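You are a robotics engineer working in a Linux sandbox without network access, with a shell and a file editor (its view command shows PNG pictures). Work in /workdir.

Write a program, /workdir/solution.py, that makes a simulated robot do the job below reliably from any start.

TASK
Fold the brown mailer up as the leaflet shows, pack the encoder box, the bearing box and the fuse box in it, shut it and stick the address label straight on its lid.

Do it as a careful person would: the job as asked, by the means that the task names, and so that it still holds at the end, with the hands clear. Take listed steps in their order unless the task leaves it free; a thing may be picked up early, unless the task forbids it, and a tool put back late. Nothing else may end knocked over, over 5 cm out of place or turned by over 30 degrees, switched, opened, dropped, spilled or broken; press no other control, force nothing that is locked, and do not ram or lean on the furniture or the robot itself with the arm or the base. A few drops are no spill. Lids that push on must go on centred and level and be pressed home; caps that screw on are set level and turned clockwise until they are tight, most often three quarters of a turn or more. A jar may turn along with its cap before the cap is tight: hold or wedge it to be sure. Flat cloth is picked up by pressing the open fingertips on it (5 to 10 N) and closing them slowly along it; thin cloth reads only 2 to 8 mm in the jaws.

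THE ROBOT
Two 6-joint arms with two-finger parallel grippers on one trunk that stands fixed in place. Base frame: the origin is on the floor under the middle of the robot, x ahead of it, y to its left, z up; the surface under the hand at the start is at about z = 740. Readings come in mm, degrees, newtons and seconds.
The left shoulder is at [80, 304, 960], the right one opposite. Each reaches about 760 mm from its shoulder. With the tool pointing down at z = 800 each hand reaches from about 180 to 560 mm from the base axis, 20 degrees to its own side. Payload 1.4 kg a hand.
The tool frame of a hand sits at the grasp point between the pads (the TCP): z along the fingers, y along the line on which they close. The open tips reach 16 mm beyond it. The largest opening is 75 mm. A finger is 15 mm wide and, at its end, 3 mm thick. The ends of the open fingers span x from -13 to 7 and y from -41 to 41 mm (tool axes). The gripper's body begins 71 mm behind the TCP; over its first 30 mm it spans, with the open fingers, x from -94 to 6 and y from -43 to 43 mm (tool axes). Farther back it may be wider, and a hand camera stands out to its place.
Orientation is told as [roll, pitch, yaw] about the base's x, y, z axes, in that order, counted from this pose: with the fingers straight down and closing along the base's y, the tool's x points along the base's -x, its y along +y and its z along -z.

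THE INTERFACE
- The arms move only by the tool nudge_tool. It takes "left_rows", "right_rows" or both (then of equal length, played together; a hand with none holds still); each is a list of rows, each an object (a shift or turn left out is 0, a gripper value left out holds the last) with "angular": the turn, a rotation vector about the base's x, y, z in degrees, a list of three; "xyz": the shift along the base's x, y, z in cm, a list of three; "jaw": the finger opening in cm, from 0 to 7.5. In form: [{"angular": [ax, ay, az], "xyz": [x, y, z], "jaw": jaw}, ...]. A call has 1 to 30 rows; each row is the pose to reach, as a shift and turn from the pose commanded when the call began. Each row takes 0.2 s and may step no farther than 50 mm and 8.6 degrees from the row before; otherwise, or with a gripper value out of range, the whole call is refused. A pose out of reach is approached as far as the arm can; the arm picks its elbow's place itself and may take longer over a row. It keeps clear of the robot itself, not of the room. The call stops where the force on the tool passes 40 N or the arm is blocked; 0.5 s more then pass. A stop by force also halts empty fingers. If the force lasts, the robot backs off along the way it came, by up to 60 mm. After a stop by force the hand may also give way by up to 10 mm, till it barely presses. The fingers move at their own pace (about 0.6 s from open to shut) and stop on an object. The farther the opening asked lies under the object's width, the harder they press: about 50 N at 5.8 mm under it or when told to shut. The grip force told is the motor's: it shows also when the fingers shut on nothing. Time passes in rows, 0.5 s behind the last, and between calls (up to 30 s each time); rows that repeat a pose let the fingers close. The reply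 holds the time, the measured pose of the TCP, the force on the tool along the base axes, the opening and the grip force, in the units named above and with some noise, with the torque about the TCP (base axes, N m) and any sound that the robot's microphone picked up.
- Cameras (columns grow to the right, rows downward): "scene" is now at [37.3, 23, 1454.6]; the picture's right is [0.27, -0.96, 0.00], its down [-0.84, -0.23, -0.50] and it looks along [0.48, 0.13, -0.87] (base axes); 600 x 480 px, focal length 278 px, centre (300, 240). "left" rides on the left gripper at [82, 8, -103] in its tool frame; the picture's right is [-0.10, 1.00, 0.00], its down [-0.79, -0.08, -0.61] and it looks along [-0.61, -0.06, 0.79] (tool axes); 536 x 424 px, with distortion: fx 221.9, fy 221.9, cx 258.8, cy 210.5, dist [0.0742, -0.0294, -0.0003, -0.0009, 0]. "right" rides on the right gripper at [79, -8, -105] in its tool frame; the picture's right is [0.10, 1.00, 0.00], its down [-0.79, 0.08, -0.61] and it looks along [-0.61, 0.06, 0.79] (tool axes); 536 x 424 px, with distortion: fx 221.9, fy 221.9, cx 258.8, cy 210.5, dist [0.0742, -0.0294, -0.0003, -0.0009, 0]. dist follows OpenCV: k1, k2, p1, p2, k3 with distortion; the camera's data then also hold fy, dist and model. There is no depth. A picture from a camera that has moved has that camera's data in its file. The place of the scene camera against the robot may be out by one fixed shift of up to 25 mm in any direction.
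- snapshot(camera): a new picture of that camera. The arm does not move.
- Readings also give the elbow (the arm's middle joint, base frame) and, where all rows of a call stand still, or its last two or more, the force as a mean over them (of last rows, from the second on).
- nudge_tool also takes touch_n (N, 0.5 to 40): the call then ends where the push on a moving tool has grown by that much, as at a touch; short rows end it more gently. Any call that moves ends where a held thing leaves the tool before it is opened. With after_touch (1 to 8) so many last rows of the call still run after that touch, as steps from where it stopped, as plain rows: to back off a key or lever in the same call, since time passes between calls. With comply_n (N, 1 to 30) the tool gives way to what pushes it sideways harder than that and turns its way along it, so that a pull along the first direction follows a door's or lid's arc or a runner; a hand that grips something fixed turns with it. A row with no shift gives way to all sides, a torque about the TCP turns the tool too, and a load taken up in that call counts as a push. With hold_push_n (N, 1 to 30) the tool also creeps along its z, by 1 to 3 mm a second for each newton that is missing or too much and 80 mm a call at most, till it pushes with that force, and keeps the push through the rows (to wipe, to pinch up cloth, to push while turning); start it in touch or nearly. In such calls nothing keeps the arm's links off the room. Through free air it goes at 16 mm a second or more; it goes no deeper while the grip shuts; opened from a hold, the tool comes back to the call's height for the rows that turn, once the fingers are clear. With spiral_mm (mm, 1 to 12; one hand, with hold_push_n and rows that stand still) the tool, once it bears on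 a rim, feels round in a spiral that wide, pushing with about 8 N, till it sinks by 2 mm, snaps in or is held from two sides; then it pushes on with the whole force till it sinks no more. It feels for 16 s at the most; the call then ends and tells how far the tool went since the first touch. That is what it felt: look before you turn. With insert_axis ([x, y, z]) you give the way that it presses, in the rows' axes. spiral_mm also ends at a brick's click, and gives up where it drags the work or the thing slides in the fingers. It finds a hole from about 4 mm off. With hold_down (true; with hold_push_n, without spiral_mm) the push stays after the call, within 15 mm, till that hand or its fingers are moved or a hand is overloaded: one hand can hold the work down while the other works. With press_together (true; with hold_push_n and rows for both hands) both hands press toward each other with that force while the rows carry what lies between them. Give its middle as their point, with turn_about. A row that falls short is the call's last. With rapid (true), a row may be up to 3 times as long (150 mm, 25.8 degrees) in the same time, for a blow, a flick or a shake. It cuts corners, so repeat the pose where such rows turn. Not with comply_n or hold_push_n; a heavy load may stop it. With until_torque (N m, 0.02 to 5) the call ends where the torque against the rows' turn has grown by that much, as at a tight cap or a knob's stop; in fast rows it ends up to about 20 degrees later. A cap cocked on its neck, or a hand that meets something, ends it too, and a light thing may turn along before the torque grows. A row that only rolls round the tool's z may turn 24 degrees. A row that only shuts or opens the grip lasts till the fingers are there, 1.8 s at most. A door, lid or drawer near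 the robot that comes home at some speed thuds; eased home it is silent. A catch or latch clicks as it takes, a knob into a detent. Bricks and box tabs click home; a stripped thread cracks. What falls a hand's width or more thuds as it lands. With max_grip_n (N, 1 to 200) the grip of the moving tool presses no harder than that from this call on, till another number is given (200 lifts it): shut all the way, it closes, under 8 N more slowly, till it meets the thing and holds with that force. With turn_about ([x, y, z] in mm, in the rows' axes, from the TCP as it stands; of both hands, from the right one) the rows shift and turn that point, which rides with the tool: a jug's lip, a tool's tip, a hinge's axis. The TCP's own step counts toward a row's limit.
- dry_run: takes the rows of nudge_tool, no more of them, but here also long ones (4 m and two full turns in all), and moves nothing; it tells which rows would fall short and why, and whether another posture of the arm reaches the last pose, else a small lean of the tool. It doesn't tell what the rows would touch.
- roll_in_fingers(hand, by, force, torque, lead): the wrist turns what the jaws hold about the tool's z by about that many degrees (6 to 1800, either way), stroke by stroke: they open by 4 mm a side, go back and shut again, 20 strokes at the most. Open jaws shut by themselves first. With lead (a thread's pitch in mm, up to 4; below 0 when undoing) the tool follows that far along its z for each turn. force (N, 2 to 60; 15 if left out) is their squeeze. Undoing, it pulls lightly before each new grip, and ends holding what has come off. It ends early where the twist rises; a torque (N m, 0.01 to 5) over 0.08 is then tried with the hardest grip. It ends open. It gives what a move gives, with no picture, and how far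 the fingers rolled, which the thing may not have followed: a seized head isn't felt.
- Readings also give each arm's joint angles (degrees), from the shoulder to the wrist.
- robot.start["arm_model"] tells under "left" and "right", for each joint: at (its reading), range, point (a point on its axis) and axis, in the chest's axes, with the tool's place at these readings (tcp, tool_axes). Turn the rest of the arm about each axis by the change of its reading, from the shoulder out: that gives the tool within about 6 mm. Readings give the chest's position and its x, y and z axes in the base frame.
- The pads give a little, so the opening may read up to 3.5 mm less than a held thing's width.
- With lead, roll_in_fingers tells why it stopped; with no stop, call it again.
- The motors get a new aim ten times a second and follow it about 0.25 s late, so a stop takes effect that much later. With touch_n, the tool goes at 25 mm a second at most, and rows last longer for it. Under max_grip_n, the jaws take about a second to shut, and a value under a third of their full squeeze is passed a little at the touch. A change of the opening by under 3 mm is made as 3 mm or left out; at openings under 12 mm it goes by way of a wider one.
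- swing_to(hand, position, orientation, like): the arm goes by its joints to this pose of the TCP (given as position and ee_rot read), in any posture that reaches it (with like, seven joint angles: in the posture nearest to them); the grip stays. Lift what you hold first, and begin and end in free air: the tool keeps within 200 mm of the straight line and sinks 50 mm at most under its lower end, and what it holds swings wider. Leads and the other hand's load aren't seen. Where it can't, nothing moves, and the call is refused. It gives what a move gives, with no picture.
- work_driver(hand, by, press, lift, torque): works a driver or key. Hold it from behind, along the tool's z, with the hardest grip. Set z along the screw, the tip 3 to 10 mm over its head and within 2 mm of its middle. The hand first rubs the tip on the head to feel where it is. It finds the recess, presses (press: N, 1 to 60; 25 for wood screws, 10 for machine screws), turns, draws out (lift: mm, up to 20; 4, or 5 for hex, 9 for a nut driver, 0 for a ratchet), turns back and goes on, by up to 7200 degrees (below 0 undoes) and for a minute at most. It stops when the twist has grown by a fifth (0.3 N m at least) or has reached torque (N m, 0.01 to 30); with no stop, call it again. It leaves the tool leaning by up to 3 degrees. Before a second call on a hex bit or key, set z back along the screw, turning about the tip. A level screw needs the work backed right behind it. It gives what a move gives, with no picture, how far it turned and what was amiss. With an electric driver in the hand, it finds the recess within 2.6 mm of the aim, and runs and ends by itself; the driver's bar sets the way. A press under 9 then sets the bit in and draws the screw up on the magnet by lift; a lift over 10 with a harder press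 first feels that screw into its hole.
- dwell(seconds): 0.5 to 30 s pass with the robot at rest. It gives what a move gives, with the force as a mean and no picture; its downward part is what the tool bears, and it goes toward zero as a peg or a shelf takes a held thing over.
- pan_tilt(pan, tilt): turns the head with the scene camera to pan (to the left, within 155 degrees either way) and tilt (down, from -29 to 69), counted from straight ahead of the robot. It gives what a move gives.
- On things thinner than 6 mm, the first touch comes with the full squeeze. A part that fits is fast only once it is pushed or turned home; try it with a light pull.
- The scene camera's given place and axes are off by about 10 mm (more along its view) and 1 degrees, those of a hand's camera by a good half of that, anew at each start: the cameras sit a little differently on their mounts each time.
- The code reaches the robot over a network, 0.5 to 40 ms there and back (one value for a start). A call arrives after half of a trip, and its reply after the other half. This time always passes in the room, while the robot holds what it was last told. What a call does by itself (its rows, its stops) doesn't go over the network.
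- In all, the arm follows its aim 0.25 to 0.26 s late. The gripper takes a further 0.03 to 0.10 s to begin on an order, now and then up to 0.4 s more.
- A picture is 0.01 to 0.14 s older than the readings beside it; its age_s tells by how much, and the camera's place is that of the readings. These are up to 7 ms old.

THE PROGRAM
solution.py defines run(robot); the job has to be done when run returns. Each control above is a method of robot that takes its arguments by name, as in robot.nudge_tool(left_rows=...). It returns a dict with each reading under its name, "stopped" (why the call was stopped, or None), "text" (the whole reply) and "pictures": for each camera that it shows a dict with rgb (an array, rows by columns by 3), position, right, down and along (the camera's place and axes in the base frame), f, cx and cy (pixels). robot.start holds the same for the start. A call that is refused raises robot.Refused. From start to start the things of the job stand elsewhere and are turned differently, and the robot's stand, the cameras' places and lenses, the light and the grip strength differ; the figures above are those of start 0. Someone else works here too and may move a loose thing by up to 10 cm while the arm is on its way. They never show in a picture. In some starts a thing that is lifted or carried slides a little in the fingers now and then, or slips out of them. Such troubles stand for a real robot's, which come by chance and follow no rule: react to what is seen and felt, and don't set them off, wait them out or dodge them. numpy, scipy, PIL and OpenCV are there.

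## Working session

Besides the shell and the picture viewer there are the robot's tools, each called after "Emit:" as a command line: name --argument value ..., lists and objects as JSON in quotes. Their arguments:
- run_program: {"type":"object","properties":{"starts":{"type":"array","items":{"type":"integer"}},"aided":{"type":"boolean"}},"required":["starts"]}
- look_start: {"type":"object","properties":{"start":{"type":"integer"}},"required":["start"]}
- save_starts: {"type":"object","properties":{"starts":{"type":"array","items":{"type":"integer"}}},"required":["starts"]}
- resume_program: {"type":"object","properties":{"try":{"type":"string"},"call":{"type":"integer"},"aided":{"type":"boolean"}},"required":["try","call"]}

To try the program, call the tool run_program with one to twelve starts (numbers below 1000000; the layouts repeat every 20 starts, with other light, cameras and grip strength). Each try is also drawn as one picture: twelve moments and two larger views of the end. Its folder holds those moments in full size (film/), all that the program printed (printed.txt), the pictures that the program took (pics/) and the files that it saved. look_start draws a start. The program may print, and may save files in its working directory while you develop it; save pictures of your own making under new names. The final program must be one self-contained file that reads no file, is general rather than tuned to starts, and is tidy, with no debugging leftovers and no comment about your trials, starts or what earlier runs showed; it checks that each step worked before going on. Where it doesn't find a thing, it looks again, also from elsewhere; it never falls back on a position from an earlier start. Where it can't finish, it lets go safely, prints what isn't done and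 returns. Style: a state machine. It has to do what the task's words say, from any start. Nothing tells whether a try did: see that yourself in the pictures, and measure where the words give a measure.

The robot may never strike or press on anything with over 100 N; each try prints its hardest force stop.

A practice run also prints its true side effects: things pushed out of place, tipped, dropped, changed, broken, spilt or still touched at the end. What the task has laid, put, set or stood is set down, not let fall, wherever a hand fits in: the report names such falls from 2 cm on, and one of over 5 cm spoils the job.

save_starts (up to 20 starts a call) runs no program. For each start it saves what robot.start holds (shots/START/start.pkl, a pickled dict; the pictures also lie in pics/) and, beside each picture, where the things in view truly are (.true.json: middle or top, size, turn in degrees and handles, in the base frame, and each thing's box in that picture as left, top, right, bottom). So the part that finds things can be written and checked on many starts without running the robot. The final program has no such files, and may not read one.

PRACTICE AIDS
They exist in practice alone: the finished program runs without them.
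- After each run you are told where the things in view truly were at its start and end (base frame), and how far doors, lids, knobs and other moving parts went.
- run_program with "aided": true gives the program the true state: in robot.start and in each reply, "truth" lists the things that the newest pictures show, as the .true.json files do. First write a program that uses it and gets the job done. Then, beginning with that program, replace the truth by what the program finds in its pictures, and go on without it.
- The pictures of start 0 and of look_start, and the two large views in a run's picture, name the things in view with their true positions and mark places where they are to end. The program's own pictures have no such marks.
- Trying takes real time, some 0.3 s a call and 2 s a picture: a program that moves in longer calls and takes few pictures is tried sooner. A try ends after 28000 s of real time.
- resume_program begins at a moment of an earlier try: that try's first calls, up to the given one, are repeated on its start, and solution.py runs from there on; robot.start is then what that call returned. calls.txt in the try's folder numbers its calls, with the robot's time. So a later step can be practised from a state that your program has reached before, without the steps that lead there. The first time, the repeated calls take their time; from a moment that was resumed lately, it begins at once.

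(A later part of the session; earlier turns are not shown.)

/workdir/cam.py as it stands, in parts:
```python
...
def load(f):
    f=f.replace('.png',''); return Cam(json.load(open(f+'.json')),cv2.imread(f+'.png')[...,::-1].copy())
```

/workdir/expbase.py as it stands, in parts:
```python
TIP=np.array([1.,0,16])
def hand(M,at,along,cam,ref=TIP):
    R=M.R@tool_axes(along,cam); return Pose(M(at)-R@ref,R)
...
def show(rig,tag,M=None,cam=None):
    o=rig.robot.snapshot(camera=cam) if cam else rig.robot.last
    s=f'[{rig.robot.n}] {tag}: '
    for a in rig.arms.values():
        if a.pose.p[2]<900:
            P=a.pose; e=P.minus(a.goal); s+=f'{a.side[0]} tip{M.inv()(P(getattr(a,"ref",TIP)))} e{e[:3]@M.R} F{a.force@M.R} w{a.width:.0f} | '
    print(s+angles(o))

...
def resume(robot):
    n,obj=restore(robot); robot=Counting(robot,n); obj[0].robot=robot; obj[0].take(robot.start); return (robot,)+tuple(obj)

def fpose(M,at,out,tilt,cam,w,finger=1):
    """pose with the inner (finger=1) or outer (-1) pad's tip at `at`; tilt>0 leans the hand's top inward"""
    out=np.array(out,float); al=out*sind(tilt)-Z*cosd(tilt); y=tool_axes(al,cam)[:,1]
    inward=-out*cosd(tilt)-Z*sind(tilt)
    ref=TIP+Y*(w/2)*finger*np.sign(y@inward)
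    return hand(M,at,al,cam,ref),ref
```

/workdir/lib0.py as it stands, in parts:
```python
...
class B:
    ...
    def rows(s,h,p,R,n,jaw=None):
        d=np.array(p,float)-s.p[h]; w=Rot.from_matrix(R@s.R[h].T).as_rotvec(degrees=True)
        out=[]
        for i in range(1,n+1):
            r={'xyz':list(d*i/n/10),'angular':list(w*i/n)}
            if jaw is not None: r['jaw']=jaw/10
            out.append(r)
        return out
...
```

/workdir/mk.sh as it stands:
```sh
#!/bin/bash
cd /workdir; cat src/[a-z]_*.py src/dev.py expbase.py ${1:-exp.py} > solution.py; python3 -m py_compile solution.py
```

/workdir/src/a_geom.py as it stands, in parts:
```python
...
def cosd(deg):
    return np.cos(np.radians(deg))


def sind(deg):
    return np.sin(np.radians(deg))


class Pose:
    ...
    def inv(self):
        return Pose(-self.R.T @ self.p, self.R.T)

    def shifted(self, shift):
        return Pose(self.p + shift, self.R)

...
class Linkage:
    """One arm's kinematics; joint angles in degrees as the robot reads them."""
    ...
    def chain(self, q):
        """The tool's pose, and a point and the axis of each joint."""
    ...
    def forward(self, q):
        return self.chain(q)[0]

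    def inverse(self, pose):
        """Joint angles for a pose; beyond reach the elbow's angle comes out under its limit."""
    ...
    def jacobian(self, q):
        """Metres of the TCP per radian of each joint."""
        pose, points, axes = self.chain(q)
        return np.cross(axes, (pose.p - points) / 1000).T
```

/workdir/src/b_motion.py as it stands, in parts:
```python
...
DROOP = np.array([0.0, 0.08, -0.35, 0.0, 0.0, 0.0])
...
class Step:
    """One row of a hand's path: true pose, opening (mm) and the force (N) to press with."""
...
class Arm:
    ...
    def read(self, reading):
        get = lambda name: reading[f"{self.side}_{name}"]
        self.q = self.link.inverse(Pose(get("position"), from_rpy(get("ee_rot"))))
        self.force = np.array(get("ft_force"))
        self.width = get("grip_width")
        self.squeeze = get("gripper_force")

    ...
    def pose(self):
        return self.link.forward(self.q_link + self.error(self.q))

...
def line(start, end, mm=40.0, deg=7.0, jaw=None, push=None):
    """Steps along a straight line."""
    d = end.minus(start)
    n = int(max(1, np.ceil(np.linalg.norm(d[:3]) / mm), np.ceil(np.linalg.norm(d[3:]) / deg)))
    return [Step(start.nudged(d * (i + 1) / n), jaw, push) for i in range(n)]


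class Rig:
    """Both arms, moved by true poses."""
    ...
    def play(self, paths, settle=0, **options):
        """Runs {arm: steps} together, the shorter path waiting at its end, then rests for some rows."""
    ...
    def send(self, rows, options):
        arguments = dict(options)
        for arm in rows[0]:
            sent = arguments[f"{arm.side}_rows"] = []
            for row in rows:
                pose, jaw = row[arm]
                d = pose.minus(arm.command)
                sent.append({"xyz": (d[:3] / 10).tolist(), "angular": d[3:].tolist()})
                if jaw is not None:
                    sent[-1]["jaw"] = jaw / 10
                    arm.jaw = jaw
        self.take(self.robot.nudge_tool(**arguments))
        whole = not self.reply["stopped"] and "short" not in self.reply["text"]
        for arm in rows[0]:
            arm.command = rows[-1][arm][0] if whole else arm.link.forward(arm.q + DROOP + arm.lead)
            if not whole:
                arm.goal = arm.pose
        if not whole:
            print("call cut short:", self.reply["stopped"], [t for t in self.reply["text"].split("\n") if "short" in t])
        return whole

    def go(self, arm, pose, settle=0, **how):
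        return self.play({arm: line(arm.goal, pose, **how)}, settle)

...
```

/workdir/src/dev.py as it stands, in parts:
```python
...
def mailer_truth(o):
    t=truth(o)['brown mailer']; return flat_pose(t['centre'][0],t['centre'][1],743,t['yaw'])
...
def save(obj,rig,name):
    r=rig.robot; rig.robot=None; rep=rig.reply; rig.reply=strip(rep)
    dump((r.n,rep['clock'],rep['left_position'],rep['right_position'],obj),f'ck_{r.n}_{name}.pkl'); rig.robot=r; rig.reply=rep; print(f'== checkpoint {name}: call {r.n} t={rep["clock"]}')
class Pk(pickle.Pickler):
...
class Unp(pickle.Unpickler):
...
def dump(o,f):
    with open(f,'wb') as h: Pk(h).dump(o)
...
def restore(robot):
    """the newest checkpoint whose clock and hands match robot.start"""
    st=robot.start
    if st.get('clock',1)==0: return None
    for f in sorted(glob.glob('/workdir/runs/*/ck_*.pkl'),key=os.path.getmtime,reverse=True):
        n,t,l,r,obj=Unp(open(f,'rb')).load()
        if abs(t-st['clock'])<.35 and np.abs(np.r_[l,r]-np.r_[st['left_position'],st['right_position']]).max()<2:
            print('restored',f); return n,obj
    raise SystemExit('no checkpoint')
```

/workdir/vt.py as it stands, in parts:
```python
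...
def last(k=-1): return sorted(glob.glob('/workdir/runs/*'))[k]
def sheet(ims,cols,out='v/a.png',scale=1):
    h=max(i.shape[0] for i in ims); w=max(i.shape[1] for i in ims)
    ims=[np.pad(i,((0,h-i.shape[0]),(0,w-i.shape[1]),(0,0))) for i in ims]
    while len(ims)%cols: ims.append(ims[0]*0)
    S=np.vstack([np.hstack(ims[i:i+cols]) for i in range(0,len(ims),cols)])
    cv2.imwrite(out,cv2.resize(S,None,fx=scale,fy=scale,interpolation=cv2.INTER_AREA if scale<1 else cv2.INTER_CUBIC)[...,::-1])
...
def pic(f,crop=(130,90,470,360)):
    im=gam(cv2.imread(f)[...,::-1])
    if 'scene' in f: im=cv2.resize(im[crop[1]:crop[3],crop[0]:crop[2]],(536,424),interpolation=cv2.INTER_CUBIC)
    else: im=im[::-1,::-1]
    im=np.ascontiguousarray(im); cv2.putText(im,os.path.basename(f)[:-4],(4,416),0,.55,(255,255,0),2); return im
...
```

View /workdir/v/a.png

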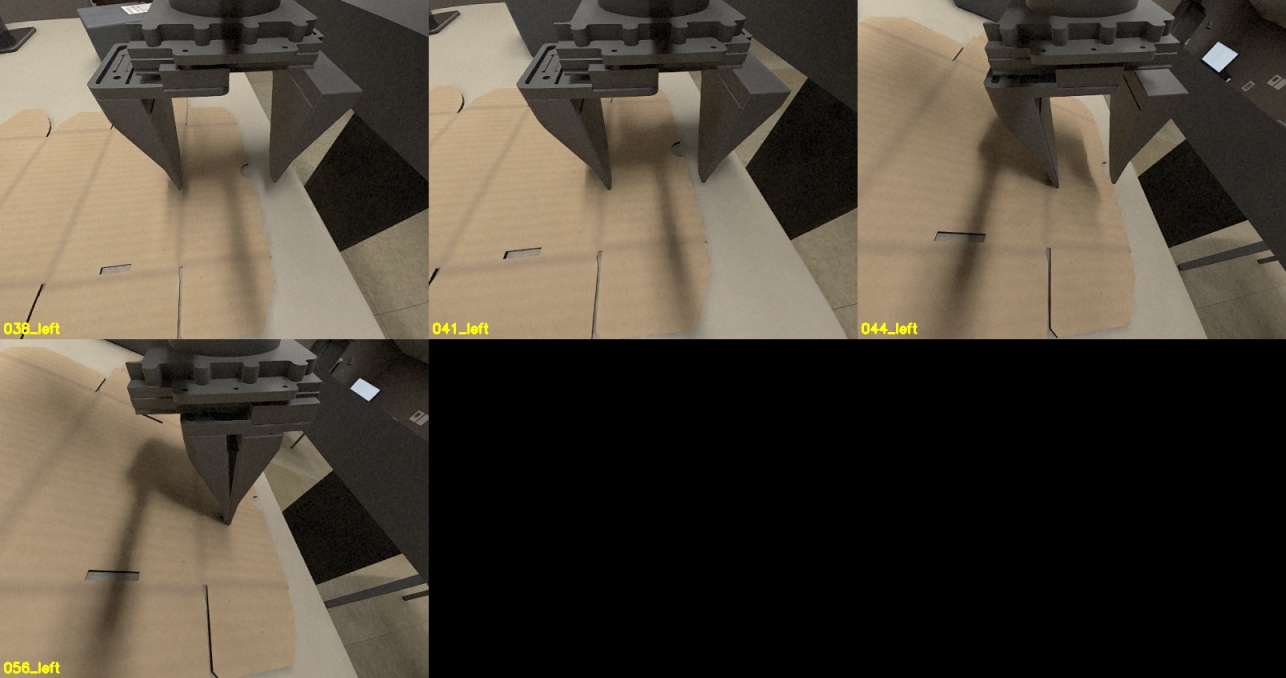

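```bash
cd /workdir && cat > exp.py <<'E'
def run(robot):
    robot,rig,M=resume(robot); L,R=rig.left,rig.right
    robot.snapshot(camera='scene')
    out=-Y; cam=-X
    def P(at,t,w):
        p,L.ref=fpose(M,at,out,t,cam,w); return p
    def tip():
        P(at,0,L.width); return M.inv()(L.pose(L.ref))
    at=np.array([-40,-50.,0])
    rig.play({L:line(L.goal,P(at+Z*35,0,75),jaw=75)},settle=2); show(rig,'above',M)
    rig.go(L,P(at-Z*10,0,75),mm=5,settle=2); show(rig,'down',M,'left')
    z0=tip()[2]
    rig.play({L:[Step(L.goal,jaw=60)]*2},settle=1,max_grip_n=25); show(rig,'closed',M,'left')
    for stage in range(5):
        rig.play({L:[Step(L.goal,jaw=0)]*3},settle=3 if stage==0 else 8,max_grip_n=6)
        w=L.width; p=tip(); p[2]=z0-16
        show(rig,'squeeze',M)
        rig.play({L:[Step(P(p,t,w)) for t in np.arange(3,31,3)]},settle=2); tip(); show(rig,'tilt',M,'left' if stage in(0,2,4) else None)
        if stage==0 and L.width<w-8: return
        rig.play({L:[Step(P(p,30,k),jaw=k) for k in np.linspace(w,min(75,w+25),4)]},settle=2,max_grip_n=25); tip(); show(rig,'open',M)
        w=L.width
        rig.play({L:[Step(P(p,t,k),jaw=k) for t,k in zip(np.linspace(30,4,8),np.linspace(w,75 if stage<2 else 60,8))]},settle=1); tip(); show(rig,'back',M)
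    rig.go(L,L.goal.shifted(Z*110),settle=2); show(rig,'released',M,'scene')
    robot.dwell(seconds=20); show(rig,'later',M)
    save((rig,M),rig,'front')
E
./mk.sh
```

```text
(no output)
```

Emit:
resume_program --try "008_start4" --call 27 --aided true

```text
start 4: the program ran to its end; ended at 58 s after 9 calls; force stops 0; side effects: none; picture: runs/012_start4/film.png
truly, at the start (base frame, mm): brown mailer middle [381.0, 39.0, 741.0], turned -94.0 degrees; encoder box middle [578.0, 373.0, 748.0], turned 28.0 degrees; brown mailer inside top [385.0, 39.0, 743.0], turned -94.0 degrees; bearing box middle [576.0, 457.0, 748.0], turned 180.0 degrees; fuse box middle [517.0, 258.0, 748.0], turned -120.0 degrees; address label middle [377.0, -287.0, 815.0], turned -67.0 degrees; label feeder middle [420.0, -268.0, 777.0], turned -67.0 degrees; brown mailer right inner wall middle [368.0, -165.0, 741.0], turned to -0.0 degrees (shut 90.0, open 0.0); brown mailer right wall top middle [371.0, -126.0, 741.0], turned to -0.0 degrees (shut 90.0, open 0.0); brown mailer right outer wall middle [373.0, -86.0, 741.0], turned to -0.0 degrees (shut 90.0, open 0.0); brown mailer right front ear middle [293.0, -61.0, 741.0], turned to -0.0 degrees (shut 90.0, open 0.0); brown mailer right back ear middle [456.0, -71.0, 741.0], turned to 0.0 degrees (shut 90.0, open 0.0); brown mailer left inner wall middle [394.0, 242.0, 741.0], turned to -0.0 degrees (shut 90.0, open 0.0); brown mailer right lid wing middle [537.0, -74.0, 741.0], turned to 0.0 degrees (shut 90.0, open 0.0)
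truly, at the end (base frame, mm): brown mailer middle [381.0, 39.0, 741.0], turned -93.0 degrees; encoder box middle [578.0, 373.0, 748.0], turned 28.0 degrees; brown mailer inside top [385.0, 38.0, 743.0], turned -93.0 degrees; bearing box middle [576.0, 457.0, 748.0], turned 180.0 degrees; fuse box middle [517.0, 258.0, 748.0], turned -120.0 degrees; address label middle [377.0, -287.0, 815.0], turned -67.0 degrees; brown mailer front wall middle [298.0, 43.0, 741.0], turned to 0.0 degrees (shut 90.0, open 0.0); brown mailer left front ear middle [305.0, 148.0, 742.0], turned to 0.0 degrees (shut 90.0, open 0.0); brown mailer left outer wall middle [387.0, 163.0, 742.0], turned to 0.0 degrees (shut 90.0, open 0.0); brown mailer right front ear middle [293.0, -62.0, 742.0], turned to 0.1 degrees (shut 90.0, open 0.0); brown mailer left wall top middle [390.0, 203.0, 742.0], turned to -0.0 degrees (shut 90.0, open 0.0); brown mailer back wall middle [464.0, 34.0, 742.0], turned to -0.0 degrees (shut 90.0, open 0.0); brown mailer left back ear middle [468.0, 139.0, 742.0], turned to 0.0 degrees (shut 90.0, open 0.0); brown mailer right outer wall middle [374.0, -86.0, 742.0], turned to 0.0 degrees (shut 90.0, open 0.0); label feeder middle [420.0, -268.0, 777.0], turned -67.0 degrees; brown mailer left inner wall middle [392.0, 242.0, 742.0], turned to -0.0 degrees (shut 90.0, open 0.0)
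truly, parts that move: brown mailer right inner wall turns from 90 (shut) to 0 (open) degrees: -0 at the start, -0 to -0 on the way, -0 at the end; brown mailer right wall top turns from 90 (shut) to 0 (open) degrees: -0 at the start, -0 to -0 on the way, 0 at the end; brown mailer right outer wall turns from 90 (shut) to 0 (open) degrees: -0 at the start, -0 to 0.1 on the way, 0 at the end; brown mailer right front ear turns from 90 (shut) to 0 (open) degrees: -0 at the start, -0 to 0.1 on the way, 0.1 at the end; brown mailer right back ear turns from 90 (shut) to 0 (open) degrees: 0 at the start, 0 to 0 on the way, 0 at the end; brown mailer left inner wall turns from 90 (shut) to 0 (open) degrees: -0 at the start, -0 to -0 on the way, -0 at the end; brown mailer right lid wing turns from 90 (shut) to 0 (open) degrees: 0 at the start, 0 to 0 on the way, 0 at the end; brown mailer left wall top turns from 90 (shut) to 0 (open) degrees: -0 at the start, -0 to -0 on the way, -0 at the end
restored /workdir/runs/008_start4/ck_27_cal.pkl
[29] above: l tip[-33.9 -48.4  34.2] e[ 5.4  1.6 -0.8] F[-3.6 -3.8  1.4] w75 | M[381, 39, 741] -94 t0 
[31] down: l tip[-37.7 -50.9   3.2] e[ 2.3 -0.8 13.3] F[ 0.3 -4.2 13.1] w75 | M[381, 39, 741] -94 t0 
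[33] closed: l tip[-37.4 -49.3   3.5] e[ 2.6  0.7 13.3] F[ 1.5 -2.3 13.4] w62 | M[383, 38, 742] -94 t0 F=1
[34] squeeze: l tip[-37.7 -55.2   3.6] e[ 2.3  1.  13.4] F[ 0.9 -2.5 11.6] w62 | M[383, 38, 742] -94 t0 F=1
[36] tilt: l tip[-36.8 -61.8   7. ] e[ 0.9  3.5 13.9] F[-1.7 -3.2  4.4] w39 | M[381, 39, 741] -93 t0
```

```bash
cd /workdir && python3 - <<'E'
from vt import *
fs=sorted(glob.glob('runs/012_start4/pics/*left.png')); print(fs)
sheet([pic(f)[120:330,130:430] for f in fs],3,scale=1.6)
E
```

```text
['runs/012_start4/pics/040_left.png', 'runs/012_start4/pics/042_left.png', 'runs/012_start4/pics/046_left.png']
```

View /workdir/v/a.png

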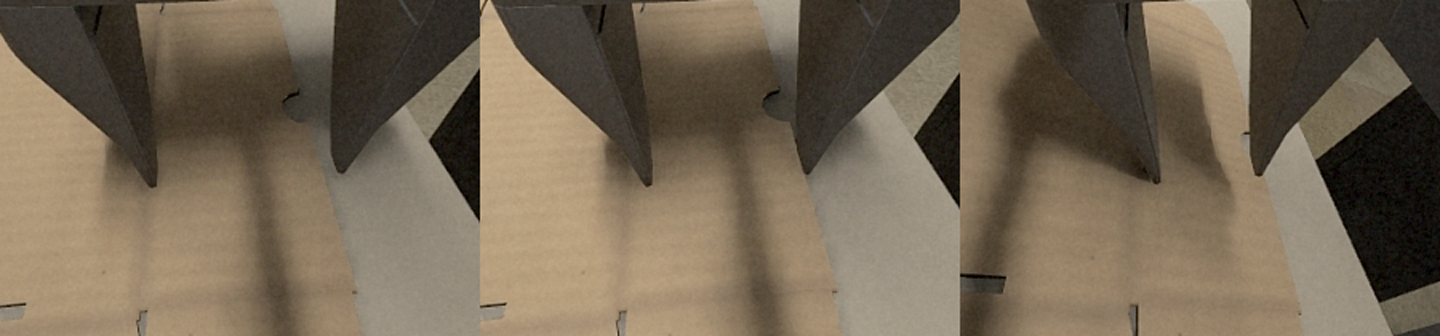

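```bash
cd /workdir && cat > exp.py <<'E'
def run(robot):
    robot,rig,M=resume(robot); L,R=rig.left,rig.right
    robot.snapshot(camera='scene')
    out=-Y; cam=-X
    def P(at,t,w):
        p,L.ref=fpose(M,at,out,t,cam,w); return p
    def tip():
        P(at,0,L.width); return M.inv()(L.pose(L.ref))
    at=np.array([-40,-47.5,0])
    rig.play({L:line(L.goal,P(at+Z*35,0,75),jaw=75)},settle=2); show(rig,'above',M)
    rig.go(L,P(at-Z*20,0,75),mm=5,settle=2); show(rig,'down',M,'left')
    z0=tip()[2]
    for stage in range(4):
        rig.play({L:[Step(L.goal,jaw=0)]*3},settle=3 if stage==0 else 8,max_grip_n=12)
        w=L.width; p=tip(); p[2]=z0-26
        show(rig,'squeeze',M,'left'); print(L.squeeze)
        for t in ((3,6,10,15,20,30) if stage==0 else (30,)):
            rig.go(L,P(p,t,w),deg=3,settle=1); tip(); show(rig,f'tilt{t}',M)
        if stage==0 and L.width<w-8: return
        rig.play({L:[Step(P(p,30,k),jaw=k) for k in np.linspace(w,min(75,w+25),4)]},settle=2,max_grip_n=40); tip(); show(rig,'open',M)
        w=L.width
        rig.play({L:[Step(P(p,t,k),jaw=k) for t,k in zip(np.linspace(30,4,8),np.linspace(w,75 if stage<2 else 60,8))]},settle=1); tip(); show(rig,'back',M)
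    rig.go(L,L.goal.shifted(Z*110),settle=2); show(rig,'released',M,'scene')
    robot.dwell(seconds=20); show(rig,'later',M)
    save((rig,M),rig,'front')
E
./mk.sh
```

```text
(no output)
```

Emit:
resume_program --try "008_start4" --call 27 --aided true

```text
start 4: the program ran to its end; ended at 63 s after 12 calls; force stops 0; side effects: none; picture: runs/013_start4/film.png
truly, at the start (base frame, mm): brown mailer middle [381.0, 39.0, 741.0], turned -94.0 degrees; encoder box middle [578.0, 373.0, 748.0], turned 28.0 degrees; brown mailer inside top [385.0, 39.0, 743.0], turned -94.0 degrees; bearing box middle [576.0, 457.0, 748.0], turned 180.0 degrees; fuse box middle [517.0, 258.0, 748.0], turned -120.0 degrees; address label middle [377.0, -287.0, 815.0], turned -67.0 degrees; label feeder middle [420.0, -268.0, 777.0], turned -67.0 degrees; brown mailer right inner wall middle [368.0, -165.0, 741.0], turned to -0.0 degrees (shut 90.0, open 0.0); brown mailer right wall top middle [371.0, -126.0, 741.0], turned to -0.0 degrees (shut 90.0, open 0.0); brown mailer right outer wall middle [373.0, -86.0, 741.0], turned to -0.0 degrees (shut 90.0, open 0.0); brown mailer right front ear middle [293.0, -61.0, 741.0], turned to -0.0 degrees (shut 90.0, open 0.0); brown mailer right back ear middle [456.0, -71.0, 741.0], turned to 0.0 degrees (shut 90.0, open 0.0); brown mailer left inner wall middle [394.0, 242.0, 741.0], turned to -0.0 degrees (shut 90.0, open 0.0); brown mailer right lid wing middle [537.0, -74.0, 741.0], turned to 0.0 degrees (shut 90.0, open 0.0)
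truly, at the end (base frame, mm): brown mailer middle [377.0, 39.0, 742.0], turned -93.0 degrees; encoder box middle [578.0, 373.0, 748.0], turned 28.0 degrees; brown mailer inside top [381.0, 39.0, 743.0], turned -93.0 degrees; bearing box middle [576.0, 457.0, 748.0], turned 180.0 degrees; fuse box middle [517.0, 258.0, 748.0], turned -120.0 degrees; address label middle [377.0, -287.0, 815.0], turned -67.0 degrees; brown mailer front wall middle [295.0, 43.0, 745.0], turned to 6.0 degrees (shut 90.0, open 0.0); brown mailer left front ear middle [302.0, 148.0, 745.0], turned to 0.0 degrees (shut 90.0, open 0.0); brown mailer left outer wall middle [384.0, 164.0, 742.0], turned to 0.0 degrees (shut 90.0, open 0.0); brown mailer right front ear middle [291.0, -62.0, 745.0], turned to 0.0 degrees (shut 90.0, open 0.0); brown mailer left wall top middle [386.0, 203.0, 742.0], turned to -0.0 degrees (shut 90.0, open 0.0); brown mailer back wall middle [460.0, 34.0, 742.0], turned to -0.4 degrees (shut 90.0, open 0.0); brown mailer left back ear middle [464.0, 140.0, 742.0], turned to 0.0 degrees (shut 90.0, open 0.0); brown mailer right outer wall middle [371.0, -86.0, 742.0], turned to 0.2 degrees (shut 90.0, open 0.0); label feeder middle [420.0, -268.0, 777.0], turned -67.0 degrees; brown mailer left inner wall middle [389.0, 242.0, 742.0], turned to -0.0 degrees (shut 90.0, open 0.0)
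truly, parts that move: brown mailer right inner wall turns from 90 (shut) to 0 (open) degrees: -0 at the start, -0 to -0 on the way, -0 at the end; brown mailer right wall top turns from 90 (shut) to 0 (open) degrees: -0 at the start, -0 to -0 on the way, -0 at the end; brown mailer right outer wall turns from 90 (shut) to 0 (open) degrees: -0 at the start, -0 to 0.2 on the way, 0.2 at the end; brown mailer right front ear turns from 90 (shut) to 0 (open) degrees: -0 at the start, -0 to -0 on the way, 0 at the end; brown mailer right back ear turns from 90 (shut) to 0 (open) degrees: 0 at the start, 0 to 0 on the way, 0 at the end; brown mailer left inner wall turns from 90 (shut) to 0 (open) degrees: -0 at the start, -0 to -0 on the way, -0 at the end; brown mailer right lid wing turns from 90 (shut) to 0 (open) degrees: 0 at the start, 0 to 0 on the way, 0 at the end; brown mailer left wall top turns from 90 (shut) to 0 (open) degrees: -0 at the start, -0 to -0 on the way, -0 at the end
restored /workdir/runs/008_start4/ck_27_cal.pkl
[29] above: l tip[-35.3 -46.6  34.2] e[ 4.1  0.9 -0.9] F[-3.6 -3.7  1.4] w75 | M[381, 39, 741] -94 t0 
[31] down: l tip[-37.2 -48.2   2.7] e[ 2.9 -0.8 22.4] F[ 0.3 -6.2 19.4] w75 | M[381, 39, 741] -94 t0 
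[33] squeeze: l tip[-37.4 -48.7   3.1] e[ 2.7  0.6 22.6] F[ 0.5 -5.4 17.2] w71 | M[381, 39, 742] -94 t0 
15.8
[34] tilt3: l tip[-37.6 -49.2   3.1] e[ 0.4 -0.6 26.1] F[-1.2 -7.6 17.6] w71 | M[381, 39, 741] -94 t0 F=3
[35] tilt6: l tip[-37.  -49.1   3. ] e[ 1.  -0.7 25.8] F[-2.7 -8.1 17.7] w71 | M[381, 39, 741] -93 t0 F=6
[36] tilt10: l tip[-37.8 -49.1   3.8] e[ 0.3 -0.3 27. ] F[-2.  -6.3 15.6] w71 | M[381, 39, 741] -93 t0 F=11
[37] tilt15: l tip[-37.3 -49.5   4.4] e[ 0.8 -0.3 27.6] F[-1.4 -6.3 14.1] w70 | M[381, 39, 741] -93 t0 F=16
[38] tilt20: l tip[-37.2 -49.7   4.7] e[ 0.9 -0.4 27.9] F[-1.1 -5.7 12.8] w70 | M[381, 39, 741] -93 t0 F=21
call cut short: stopped in row 5 (left hand): the held thing left the tool; the commanded pose is now the measured one []
[39] tilt30: l tip[-36.9 -59.7   7.6] e[0. 0. 0.] F[ 0.2 -0.5  0.3] w46 | M[377, 39, 742] -93 t0 F=6
```

```bash
cd /workdir && python3 - <<'E'
import re
s=open('src/b_motion.py').read()
s=s.replace("""            arm.command = rows[-1][arm][0] if whole else arm.link.forward(arm.q + DROOP + arm.lead)
""","""            arm.command = rows[-1][arm][0] if whole else arm.link.forward(arm.q)
""")
open('src/b_motion.py','w').write(s)
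E
cat >> expbase.py <<'E'
LOG=[]
_send=Rig.send
def _logged(self,rows,options):
    ok=_send(self,rows,options)
    if ok:
        for a in rows[0]: LOG.append((a.side,a.link.inverse(a.command),a.q.copy(),a.force.copy(),np.array(self.reply[a.side+'_ft_torque'])))
        pickle.dump(LOG,open('log.pkl','wb'))
    return ok
Rig.send=_logged
E
cat > exp.py <<'E'
def run(robot):
    robot,rig,M=resume(robot); L,R=rig.left,rig.right
    robot.snapshot(camera='scene')
    out=-Y; cam=-X; W=-Z*22
    def P(at,t,w):
        p,L.ref=fpose(M,at,out,t,cam,w); return p
    def tip():
        P(at,0,L.width); return M.inv()(L.pose(L.ref))
    at=np.array([-40,-47.5,0])
    rig.play({L:line(L.goal,P(at+Z*35,0,75),jaw=75)},settle=2); show(rig,'above',M)
    rig.go(L,P(at-Z*5,0,75),mm=5); rig.play({L:[Step(P(at+Z*2,0,75),push=W*k) for k in (.4,.7,1)]},settle=1); show(rig,'down',M)
    for stage in range(5):
        rig.play({L:[Step(L.goal,jaw=0,push=W)]*3},settle=3 if stage==0 else 6,max_grip_n=9)
        w=L.width; p=tip()
        show(rig,'squeeze',M); print(L.squeeze)
        T=33 if w>10 else 20
        rig.play({L:[Step(P(p,t,w),push=W) for t in np.linspace(3,T,10)]},settle=1); tip(); show(rig,f'tilt',M,'left' if stage>1 else None)
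        if stage==0 and L.width<w-8: return
        rig.play({L:[Step(P(p,T,k),jaw=k,push=W*.5) for k in np.linspace(w,min(75,w+28),4)]},settle=2,max_grip_n=40); tip(); show(rig,'open',M)
        if w<10: break
        w=L.width
        rig.play({L:[Step(P(p,t,k),jaw=k,push=W*.5) for t,k in zip(np.linspace(T,4,8),np.linspace(w,75 if stage<3 else 60,8))]},settle=1); tip(); show(rig,'back',M)
    rig.go(L,L.goal.shifted(-L.goal.R[:,2]*110),settle=2); show(rig,'released',M,'scene')
    robot.dwell(seconds=20); show(rig,'later',M)
    save((rig,M),rig,'front')
E
./mk.sh
```

```text
(no output)
```

Emit:
resume_program --try "008_start4" --call 27 --aided true

```text
start 4: the program ran to its end; ended at 122 s after 30 calls; force stops 1, the hardest at 40 N; side effects: none; picture: runs/014_start4/film.png
truly, at the start (base frame, mm): brown mailer middle [381.0, 39.0, 741.0], turned -94.0 degrees; encoder box middle [578.0, 373.0, 748.0], turned 28.0 degrees; brown mailer inside top [385.0, 39.0, 743.0], turned -94.0 degrees; bearing box middle [576.0, 457.0, 748.0], turned 180.0 degrees; fuse box middle [517.0, 258.0, 748.0], turned -120.0 degrees; address label middle [377.0, -287.0, 815.0], turned -67.0 degrees; label feeder middle [420.0, -268.0, 777.0], turned -67.0 degrees; brown mailer right inner wall middle [368.0, -165.0, 741.0], turned to -0.0 degrees (shut 90.0, open 0.0); brown mailer right wall top middle [371.0, -126.0, 741.0], turned to -0.0 degrees (shut 90.0, open 0.0); brown mailer right outer wall middle [373.0, -86.0, 741.0], turned to -0.0 degrees (shut 90.0, open 0.0); brown mailer right front ear middle [293.0, -61.0, 741.0], turned to -0.0 degrees (shut 90.0, open 0.0); brown mailer right back ear middle [456.0, -71.0, 741.0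], turned to 0.0 degrees (shut 90.0, open 0.0); brown mailer left inner wall middle [394.0, 242.0, 741.0], turned to -0.0 degrees (shut 90.0, open 0.0); brown mailer right lid wing middle [537.0, -74.0, 741.0], turned to 0.0 degrees (shut 90.0, open 0.0)
truly, at the end (base frame, mm): brown mailer middle [377.0, 35.0, 742.0], turned -95.0 degrees; brown mailer inside top [381.0, 35.0, 743.0], turned -95.0 degrees; fuse box middle [517.0, 258.0, 748.0], turned -120.0 degrees; address label middle [377.0, -287.0, 815.0], turned -67.0 degrees; brown mailer front wall middle [295.0, 42.0, 750.0], turned to 13.8 degrees (shut 90.0, open 0.0); brown mailer left front ear middle [306.0, 147.0, 750.0], turned to 0.1 degrees (shut 90.0, open 0.0); brown mailer left outer wall middle [387.0, 160.0, 742.0], turned to 0.3 degrees (shut 90.0, open 0.0); label feeder middle [420.0, -268.0, 777.0], turned -67.0 degrees; brown mailer right front ear middle [288.0, -63.0, 750.0], turned to 0.0 degrees (shut 90.0, open 0.0); brown mailer back wall middle [460.0, 28.0, 742.0], turned to -0.3 degrees (shut 90.0, open 0.0); brown mailer left wall top middle [391.0, 199.0, 742.0], turned to -0.1 degrees (shut 90.0, open 0.0); brown mailer left back ear middle [467.0, 133.0, 742.0], turned to 0.0 degrees (shut 90.0, open 0.0); brown mailer right outer wall middle [366.0, -90.0, 742.0], turned to 0.3 degrees (shut 90.0, open 0.0); brown mailer left inner wall middle [394.0, 238.0, 742.0], turned to -0.1 degrees (shut 90.0, open 0.0); brown mailer right back ear middle [449.0, -77.0, 742.0], turned to 0.0 degrees (shut 90.0, open 0.0); brown mailer right inner wall middle [360.0, -168.0, 742.0], turned to -0.0 degrees (shut 90.0, open 0.0)
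truly, parts that move: brown mailer right inner wall turns from 90 (shut) to 0 (open) degrees: -0 at the start, -0 to -0 on the way, -0 at the end; brown mailer right wall top turns from 90 (shut) to 0 (open) degrees: -0 at the start, -0 to -0 on the way, -0 at the end; brown mailer right outer wall turns from 90 (shut) to 0 (open) degrees: -0 at the start, -0 to 1.4 on the way, 0.3 at the end; brown mailer right front ear turns from 90 (shut) to 0 (open) degrees: -0 at the start, -0 to -0 on the way, 0 at the end; brown mailer right back ear turns from 90 (shut) to 0 (open) degrees: 0 at the start, 0 to 0 on the way, 0 at the end; brown mailer left inner wall turns from 90 (shut) to 0 (open) degrees: -0 at the start, -0.1 to -0 on the way, -0.1 at the end; brown mailer right lid wing turns from 90 (shut) to 0 (open) degrees: 0 at the start, 0 to 0 on the way, 0 at the end; brown mailer left wall top turns from 90 (shut) to 0 (open) degrees: -0 at the start, -0.1 to -0 on the way, -0.1 at the end
.2
[33] tilt: l tip[-34.5 -48.4   4.1] e[3.5 1.2 1.1] F[-1.3 -8.3 24.9] w70 | M[381, 39, 741] -94 t0 F=32
[34] open: l tip[-36.1 -48.6   5.6] e[1.5 1.2 2.7] F[ 3.2  4.4 11.1] w74 | M[381, 39, 742] -94 t0 F=10
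[35] back: l tip[-37.5 -49.4   3.7] e[0.4 0.2 0.7] F[1.7 1.5 9.9] w75 | M[381, 39, 742] -94 t0 F=10
[36] squeeze: l tip[-37.  -50.8   3.2] e[ 1.   1.2 -0.1] F[-2.5 -5.7 17.8] w70 | M[380, 38, 742] -93 t0 F=10
8.1
[37] tilt: l tip[-34.2 -48.3   4. ] e[3.1 2.  0.4] F[-1.3 -8.  24.4] w70 | M[380, 38, 741] -93 t0 F=38
[38] open: l tip[-35.2 -48.8   5.5] e[1.4 2.1 2. ] F[ 2.5  2.3 12.2] w74 | M[380, 38, 742] -93 t0 F=14
[39] back: l tip[-37.6 -49.5   3.5] e[-0.5  1.2 -0.1] F[2.4 1.4 9.4] w75 | M[380, 38, 742] -93 t0 F=14
[40] squeeze: l tip[-36.7 -51.5   3.3] e[ 0.5  1.9 -0.9] F[ 1.  -2.9 19.9] w69 | M[380, 38, 742] -93 t0 F=13
12.8
[42] tilt: l tip[-32.5 -49.    4.6] e[4.1 2.2 1. ] F[-0.3 -7.1 23.7] w69 | M[380, 38, 741] -93 t0 F=42
[43] open: l tip[-33.3 -49.9   5.5] e[3.3 1.4 1.9] F[ 3.   1.7 10.1] w74 | M[380, 38, 742] -93 t0 F=16
[44] back: l tip[-35.8 -50.5   3.8] e[ 1.   0.8 -0. ] F[2.  1.6 9.4] w75 | M[380, 38, 742] -93 t0 F=15
[45] squeeze: l tip[-34.9 -52.7   3.5] e[ 1.9  1.6 -0.7] F[-1.3 -4.3 17.7] w69 | M[379, 38, 742] -93 t0 F=15
11.8
[47] tilt: l tip[-31.4 -50.2   4.6] e[3.5 1.9 0.6] F[-1.  -7.5 24.5] w68 | M[379, 38, 741] -93 t0 F=44
[48] open: l tip[-32.6 -50.7   5.6] e[2.1 1.9 1.8] F[2.9 2.7 9.9] w74 | M[379, 38, 742] -93 t0 F=17
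[49] back: l tip[-34.6 -54.1   3.6] e[ 0.2 -2.1  0.4] F[ 1.9  1.  10. ] w61 | M[377, 38, 747] -93 t7 F=10 Lo=1 Ro=1
[50] squeeze: l tip[-34.3 -56.3   3.5] e[ 0.7 10.  -1.8] F[-1.9 -0.5 19.2] w31 | M[375, 37, 748] -93 t8 F=8 B=-2 Lo=2 Ro=1
9.7
[52] tilt: l tip[-30.2 -55.2   3.9] e[ 4.  13.3 -7.5] F[-1.2 -3.9 21.9] w0 | M[373, 36, 743] -94 t2 F=11 B=-2 Lo=1 Ro=1
call cut short: stopped in row 2 (left hand): the force on the tool passed its limit at 40 N (the readings are from after the stop); the commanded pose is now the measured one []
[53] open: l tip[-32.7 -54.7   5.2] e[0. 0. 0.] F[0.7 0.9 2.1] w30 | M[374, 36, 742] -94 t1 F=11 B=-1 Lo=1 Ro=1
[54] back: l tip[-33.7 -54.9   3.4] e[ 0.4  1.2 -1. ] F[ 2.2 -1.9 14.7] w59 | M[374, 36, 749] -94 t9 F=10 B=-1 Lo=2 Ro=1
[56] released: l tip[-31.9 -35.8 108.9] e[ 1.6 12.2 -5.9] F[ 0.8 -1.  -1.8] w60 | M[377, 35, 742] -95 t0 F=14
[57] later: l tip[-31.9 -35.8 108.9] e[ 1.6 12.2 -5.9] F[ 0.8 -1.  -1.8] w60 | M[377, 35, 742] -95 t0 F=14
== checkpoint front: call 57 t=101.1
```

```bash
cd /workdir && python3 - <<'E'
from vt import *
lg=pickle.load(open('runs/014_start4/log.pkl','rb'))
L=Linkage('left'); D=[];T=[]
for s,qc,q,F,Tq in lg:
    p,pts,ax=L.chain(q); tau=L.jacobian(q).T@F+ax@Tq
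    D.append(np.radians(qc-q)); T.append(tau)
D=np.array(D);T=np.array(T)
np.set_printoptions(precision=2)
for j in range(6):
    A=np.c_[D[:,j],np.ones(len(D))]; c=np.linalg.lstsq(A,T[:,j],rcond=None)[0]; print(j,c,np.std(A@c-T[:,j]),np.degrees(D[:,j]).min(),np.degrees(D[:,j]).max())
E
cat > exp.py <<'E'
def run(robot):
    robot,rig,M=resume(robot); L,R=rig.left,rig.right
    M=mailer_truth(robot.snapshot(camera='scene'))
    H=hand(M,[150,0,0],[-.3,0,-1],X)
    def P(v,z,t=25): return hand(M,[-20,v,z],[0,sind(t),-cosd(t)],-X)
    L.ref=TIP
    rig.play({R:line(R.goal,H.shifted(Z*30),jaw=70),L:line(L.goal,P(-135,50),jaw=0)},max_grip_n=200)
    rig.play({R:line(R.goal,H.shifted(-Z*8),mm=8)+[Step(H.shifted(-Z*5),push=-Z*20)],L:line(L.goal,P(-133,5),mm=10)},settle=2); show(rig,'hold',M,'left')
    def arc(a,r=62,lag=8): return P(-46.5-r*cosd(a-lag),max(r*sind(a-lag),5)+3,np.interp(a,[0,90,150],[25,25,0]))
    rig.go(L,arc(14,70),mm=4,settle=1); show(rig,'edge',M)
    a0=14
    for a in (45,90,110,130,150,175):
        rig.play({L:[Step(arc(b,np.interp(b,[14,45],[70,62]))) for b in np.arange(a0+5,a+1,5)]},settle=2); show(rig,f'at{a}',M,'scene' if a in(45,90,150) else None)
        a0=a
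        if a>45:
            rig.play({L:[Step(arc(b)) for b in np.linspace(a,35,10)]},settle=2); show(rig,f'  back',M); a0=35
    rig.go(L,L.goal.shifted(Z*60)); robot.dwell(seconds=20); show(rig,'later',M,'scene')
    save((rig,M),rig,'front')
E
./mk.sh
```

```text
0 [-47.03   0.32] 0.3279484375204897 -1.216561027529039 0.3703432974260039
1 [-47.15  -2.29] 1.1360611159749343 -1.469546124344852 6.363248399724178
2 [-57.8   -0.49] 0.6085861139962887 -2.43070298116821 2.5218459282605323
3 [-13.22  -0.43] 0.9358915996914839 -16.661981601058685 4.974903831482365
4 [-9.81 -0.1 ] 0.2313106633235469 -4.081275443784776 0.6910238763804415
5 [-9.62  0.02] 0.07475794427015212 -5.172629513440235 0.8096352460282858
```

Emit:
resume_program --try "014_start4" --call 57 --aided true

```text
start 4: the program crashed; ended at 122 s after 0 calls; force stops 1, the hardest at 40 N; side effects: none; picture: runs/015_start4/film.png
truly, at the start (base frame, mm): brown mailer middle [381.0, 39.0, 741.0], turned -94.0 degrees; encoder box middle [578.0, 373.0, 748.0], turned 28.0 degrees; brown mailer inside top [385.0, 39.0, 743.0], turned -94.0 degrees; bearing box middle [576.0, 457.0, 748.0], turned 180.0 degrees; fuse box middle [517.0, 258.0, 748.0], turned -120.0 degrees; address label middle [377.0, -287.0, 815.0], turned -67.0 degrees; label feeder middle [420.0, -268.0, 777.0], turned -67.0 degrees; brown mailer right inner wall middle [368.0, -165.0, 741.0], turned to -0.0 degrees (shut 90.0, open 0.0); brown mailer right wall top middle [371.0, -126.0, 741.0], turned to -0.0 degrees (shut 90.0, open 0.0); brown mailer right outer wall middle [373.0, -86.0, 741.0], turned to -0.0 degrees (shut 90.0, open 0.0); brown mailer right front ear middle [293.0, -61.0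, 741.0], turned to -0.0 degrees (shut 90.0, open 0.0); brown mailer right back ear middle [456.0, -71.0, 741.0], turned to 0.0 degrees (shut 90.0, open 0.0); brown mailer left inner wall middle [394.0, 242.0, 741.0], turned to -0.0 degrees (shut 90.0, open 0.0); brown mailer right lid wing middle [537.0, -74.0, 741.0], turned to 0.0 degrees (shut 90.0, open 0.0)
truly, at the end (base frame, mm): brown mailer middle [377.0, 35.0, 742.0], turned -95.0 degrees; encoder box middle [578.0, 373.0, 748.0], turned 28.0 degrees; brown mailer inside top [381.0, 35.0, 743.0], turned -95.0 degrees; bearing box middle [576.0, 457.0, 748.0], turned 180.0 degrees; fuse box middle [517.0, 258.0, 748.0], turned -120.0 degrees; address label middle [377.0, -287.0, 815.0], turned -67.0 degrees; brown mailer front wall middle [295.0, 42.0, 750.0], turned to 13.8 degrees (shut 90.0, open 0.0); brown mailer left front ear middle [306.0, 147.0, 750.0], turned to 0.1 degrees (shut 90.0, open 0.0); brown mailer left outer wall middle [387.0, 160.0, 742.0], turned to 0.3 degrees (shut 90.0, open 0.0); label feeder middle [420.0, -268.0, 777.0], turned -67.0 degrees; brown mailer right front ear middle [288.0, -63.0, 750.0], turned to 0.0 degrees (shut 90.0, open 0.0); brown mailer back wall middle [460.0, 28.0, 742.0], turned to -0.3 degrees (shut 90.0, open 0.0); brown mailer left wall top middle [391.0, 199.0, 742.0], turned to -0.1 degrees (shut 90.0, open 0.0); brown mailer left back ear middle [467.0, 133.0, 742.0], turned to 0.0 degrees (shut 90.0, open 0.0); brown mailer right outer wall middle [366.0, -90.0, 742.0], turned to 0.3 degrees (shut 90.0, open 0.0); brown mailer left inner wall middle [394.0, 238.0, 742.0], turned to -0.1 degrees (shut 90.0, open 0.0)
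truly, parts that move: brown mailer right inner wall turns from 90 (shut) to 0 (open) degrees: -0 at the start, -0 to -0 on the way, -0 at the end; brown mailer right wall top turns from 90 (shut) to 0 (open) degrees: -0 at the start, -0 to -0 on the way, -0 at the end; brown mailer right outer wall turns from 90 (shut) to 0 (open) degrees: -0 at the start, -0 to 1.4 on the way, 0.3 at the end; brown mailer right front ear turns from 90 (shut) to 0 (open) degrees: -0 at the start, -0 to -0 on the way, 0 at the end; brown mailer right back ear turns from 90 (shut) to 0 (open) degrees: 0 at the start, 0 to 0 on the way, 0 at the end; brown mailer left inner wall turns from 90 (shut) to 0 (open) degrees: -0 at the start, -0.1 to -0 on the way, -0.1 at the end; brown mailer right lid wing turns from 90 (shut) to 0 (open) degrees: 0 at the start, 0 to 0 on the way, 0 at the end; brown mailer left wall top turns from 90 (shut) to 0 (open) degrees: -0 at the start, -0.1 to -0 on the way, -0.1 at the end
Traceback (most recent call last):
  File "solution.py", line 581, in run
    robot,rig,M=resume(robot); L,R=rig.left,rig.right
                ~~~~~~^^^^^^^
  File "solution.py", line 563, in resume
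    n,obj=restore(robot); robot=Counting(robot,n); obj[0].robot=robot; obj[0].take(robot.start); return (robot,)+tuple(obj)
          ~~~~~~~^^^^^^^
  File "solution.py", line 526, in restore
    n,t,l,r,obj=Unp(open(f,'rb')).load()
                ~~~~~~~~~~~~~~~~~~~~~~^^
EOFError: Ran out of input
```

```bash
cd /workdir && ls -la runs/*/*.pkl; cat runs/014_start4/calls.txt | tail -4; cat runs/015_start4/calls.txt | tail -3
```

```text
-rw-r--r-- 1 agent agent   437279 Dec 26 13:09 runs/004_start4/fric.pkl
-rw-r--r-- 1 agent agent   437874 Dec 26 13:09 runs/004_start8/fric.pkl
-rw-r--r-- 1 agent agent 34376180 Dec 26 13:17 runs/005_start19/cal.pkl
-rw-r--r-- 1 agent agent 34374134 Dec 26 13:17 runs/005_start3/cal.pkl
-rw-r--r-- 1 agent agent 34375309 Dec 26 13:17 runs/005_start4/cal.pkl
-rw-r--r-- 1 agent agent        0 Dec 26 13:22 runs/006_start4/ck_28_cal.pkl
-rw-r--r-- 1 agent agent     7471 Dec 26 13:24 runs/007_start4/ck_28_cal.pkl
-rw-r--r-- 1 agent agent     7239 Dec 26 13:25 runs/007_start4/ck_62_up.pkl
-rw-r--r-- 1 agent agent      437 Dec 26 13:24 runs/007_start4/side.pkl
-rw-r--r-- 1 agent agent     7178 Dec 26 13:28 runs/008_start4/ck_27_cal.pkl
-rw-r--r-- 1 agent agent     7275 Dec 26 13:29 runs/008_start4/ck_35_down.pkl
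-rw-r--r-- 1 agent agent     7202 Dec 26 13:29 runs/008_start4/ck_50_up.pkl
-rw-r--r-- 1 agent agent      475 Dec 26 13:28 runs/008_start4/side.pkl
-rw-r--r-- 1 agent agent      475 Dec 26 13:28 runs/008_start4/side2.pkl
-rw-r--r-- 1 agent agent     7431 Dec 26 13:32 runs/009_start4/ck_30_down.pkl
-rw-r--r-- 1 agent agent     7393 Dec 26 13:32 runs/009_start4/ck_38_up.pkl
-rw-r--r-- 1 agent agent     7679 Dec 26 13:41 runs/011_start4/ck_58_front.pkl
-rw-r--r-- 1 agent agent     7756 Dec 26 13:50 runs/014_start4/ck_57_front.pkl
-rw-r--r-- 1 agent agent     6314 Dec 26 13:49 runs/014_start4/log.pkl
54 99.3 s nudge_tool
55 101.1 s nudge_tool
56 101.1 s snapshot
57 121.7 s dwell
55 101.1 s nudge_tool
56 101.1 s snapshot
57 121.7 s dwell
```

```bash
cd /workdir && rm -f runs/006_start4/ck_28_cal.pkl runs/005*/cal.pkl; python3 - <<'E'
s=open('src/dev.py').read()
s=s.replace("dump((r.n,rep['clock'],rep['left_position'],rep['right_position'],obj)","dump((r.n,r.last['clock'] if 'clock' in r.last else rep['clock'],rep['left_position'],rep['right_position'],obj)")
s=s.replace("if abs(t-st['clock'])<.35 and","if -.35<st['clock']-t<25 and")
open('src/dev.py','w').write(s)
E
./mk.sh
```

```text
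(no output)
```

Emit:
resume_program --try "014_start4" --call 57 --aided true

```text
start 4: the program crashed; ended at 122 s after 0 calls; force stops 0; side effects: none; picture: runs/016_start4/film.png
truly, at the start (base frame, mm): brown mailer middle [381.0, 39.0, 741.0], turned -94.0 degrees; encoder box middle [578.0, 373.0, 748.0], turned 28.0 degrees; brown mailer inside top [385.0, 39.0, 743.0], turned -94.0 degrees; bearing box middle [576.0, 457.0, 748.0], turned 180.0 degrees; fuse box middle [517.0, 258.0, 748.0], turned -120.0 degrees; address label middle [377.0, -287.0, 815.0], turned -67.0 degrees; label feeder middle [420.0, -268.0, 777.0], turned -67.0 degrees; brown mailer right inner wall middle [368.0, -165.0, 741.0], turned to -0.0 degrees (shut 90.0, open 0.0); brown mailer right wall top middle [371.0, -126.0, 741.0], turned to -0.0 degrees (shut 90.0, open 0.0); brown mailer right outer wall middle [373.0, -86.0, 741.0], turned to -0.0 degrees (shut 90.0, open 0.0); brown mailer right front ear middle [293.0, -61.0, 741.0], turned to -0.0 degrees (shut 90.0, open 0.0); brown mailer right back ear middle [456.0, -71.0, 741.0], turned to 0.0 degrees (shut 90.0, open 0.0); brown mailer left inner wall middle [394.0, 242.0, 741.0], turned to -0.0 degrees (shut 90.0, open 0.0); brown mailer right lid wing middle [537.0, -74.0, 741.0], turned to 0.0 degrees (shut 90.0, open 0.0)
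truly, at the end (base frame, mm): brown mailer middle [377.0, 35.0, 742.0], turned -95.0 degrees; brown mailer inside top [381.0, 35.0, 743.0], turned -95.0 degrees; fuse box middle [517.0, 258.0, 748.0], turned -120.0 degrees; address label middle [377.0, -287.0, 815.0], turned -67.0 degrees; brown mailer front wall middle [295.0, 42.0, 750.0], turned to 13.8 degrees (shut 90.0, open 0.0); brown mailer left front ear middle [306.0, 147.0, 750.0], turned to 0.1 degrees (shut 90.0, open 0.0); brown mailer left outer wall middle [387.0, 160.0, 742.0], turned to 0.3 degrees (shut 90.0, open 0.0); label feeder middle [420.0, -268.0, 777.0], turned -67.0 degrees; brown mailer right front ear middle [288.0, -63.0, 750.0], turned to 0.0 degrees (shut 90.0, open 0.0); brown mailer back wall middle [460.0, 28.0, 742.0], turned to -0.3 degrees (shut 90.0, open 0.0); brown mailer left wall top middle [391.0, 199.0, 742.0], turned to -0.1 degrees (shut 90.0, open 0.0); brown mailer left back ear middle [467.0, 133.0, 742.0], turned to 0.0 degrees (shut 90.0, open 0.0); brown mailer right outer wall middle [366.0, -90.0, 742.0], turned to 0.3 degrees (shut 90.0, open 0.0); brown mailer left inner wall middle [394.0, 238.0, 742.0], turned to -0.1 degrees (shut 90.0, open 0.0); brown mailer right back ear middle [449.0, -77.0, 742.0], turned to 0.0 degrees (shut 90.0, open 0.0); brown mailer right inner wall middle [360.0, -168.0, 742.0], turned to -0.0 degrees (shut 90.0, open 0.0)
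truly, parts that move: brown mailer right inner wall turns from 90 (shut) to 0 (open) degrees: -0 at the start, -0 to -0 on the way, -0 at the end; brown mailer right wall top turns from 90 (shut) to 0 (open) degrees: -0 at the start, -0 to -0 on the way, -0 at the end; brown mailer right outer wall turns from 90 (shut) to 0 (open) degrees: -0 at the start, -0 to 0.3 on the way, 0.3 at the end; brown mailer right front ear turns from 90 (shut) to 0 (open) degrees: -0 at the start, -0 to -0 on the way, 0 at the end; brown mailer right back ear turns from 90 (shut) to 0 (open) degrees: 0 at the start, 0 to 0 on the way, 0 at the end; brown mailer left inner wall turns from 90 (shut) to 0 (open) degrees: -0 at the start, -0.1 to -0 on the way, -0.1 at the end; brown mailer right lid wing turns from 90 (shut) to 0 (open) degrees: 0 at the start, 0 to 0 on the way, 0 at the end; brown mailer front wall turns from 90 (shut) to 0 (open) degrees: 13.8 at the start, 13.8 to 13.8 on the way, 13.8 at the end
no checkpoint
```

```bash
cd /workdir && python3 - <<'E'
s=open('src/dev.py').read()
s=s.replace("""    for f in sorted(glob.glob('/workdir/runs/*/ck_*.pkl'),key=os.path.getmtime,reverse=True):
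        n,t,l,r,obj=Unp(open(f,'rb')).load()
        if -.35<st['clock']-t<25 and np.abs(np.r_[l,r]-np.r_[st['left_position'],st['right_position']]).max()<2:
            print('restored',f); return n,obj
    raise SystemExit('no checkpoint')""","""    best=None
    for f in sorted(glob.glob('/workdir/runs/*/ck_*.pkl'),key=os.path.getmtime,reverse=True)[:150]:
        try: n,t,l,r,obj=Unp(open(f,'rb')).load()
        except Exception: continue
        e=np.abs(np.r_[l,r]-np.r_[st['left_position'],st['right_position']]).max()+min(abs(st['clock']-t),5)
        if best is None or e<best[0]-.3: best=e,f,n,obj
    print('restored',best[1],round(best[0],1)); return best[2:]""")
open('src/dev.py','w').write(s)
E
./mk.sh
```

```text
(no output)
```

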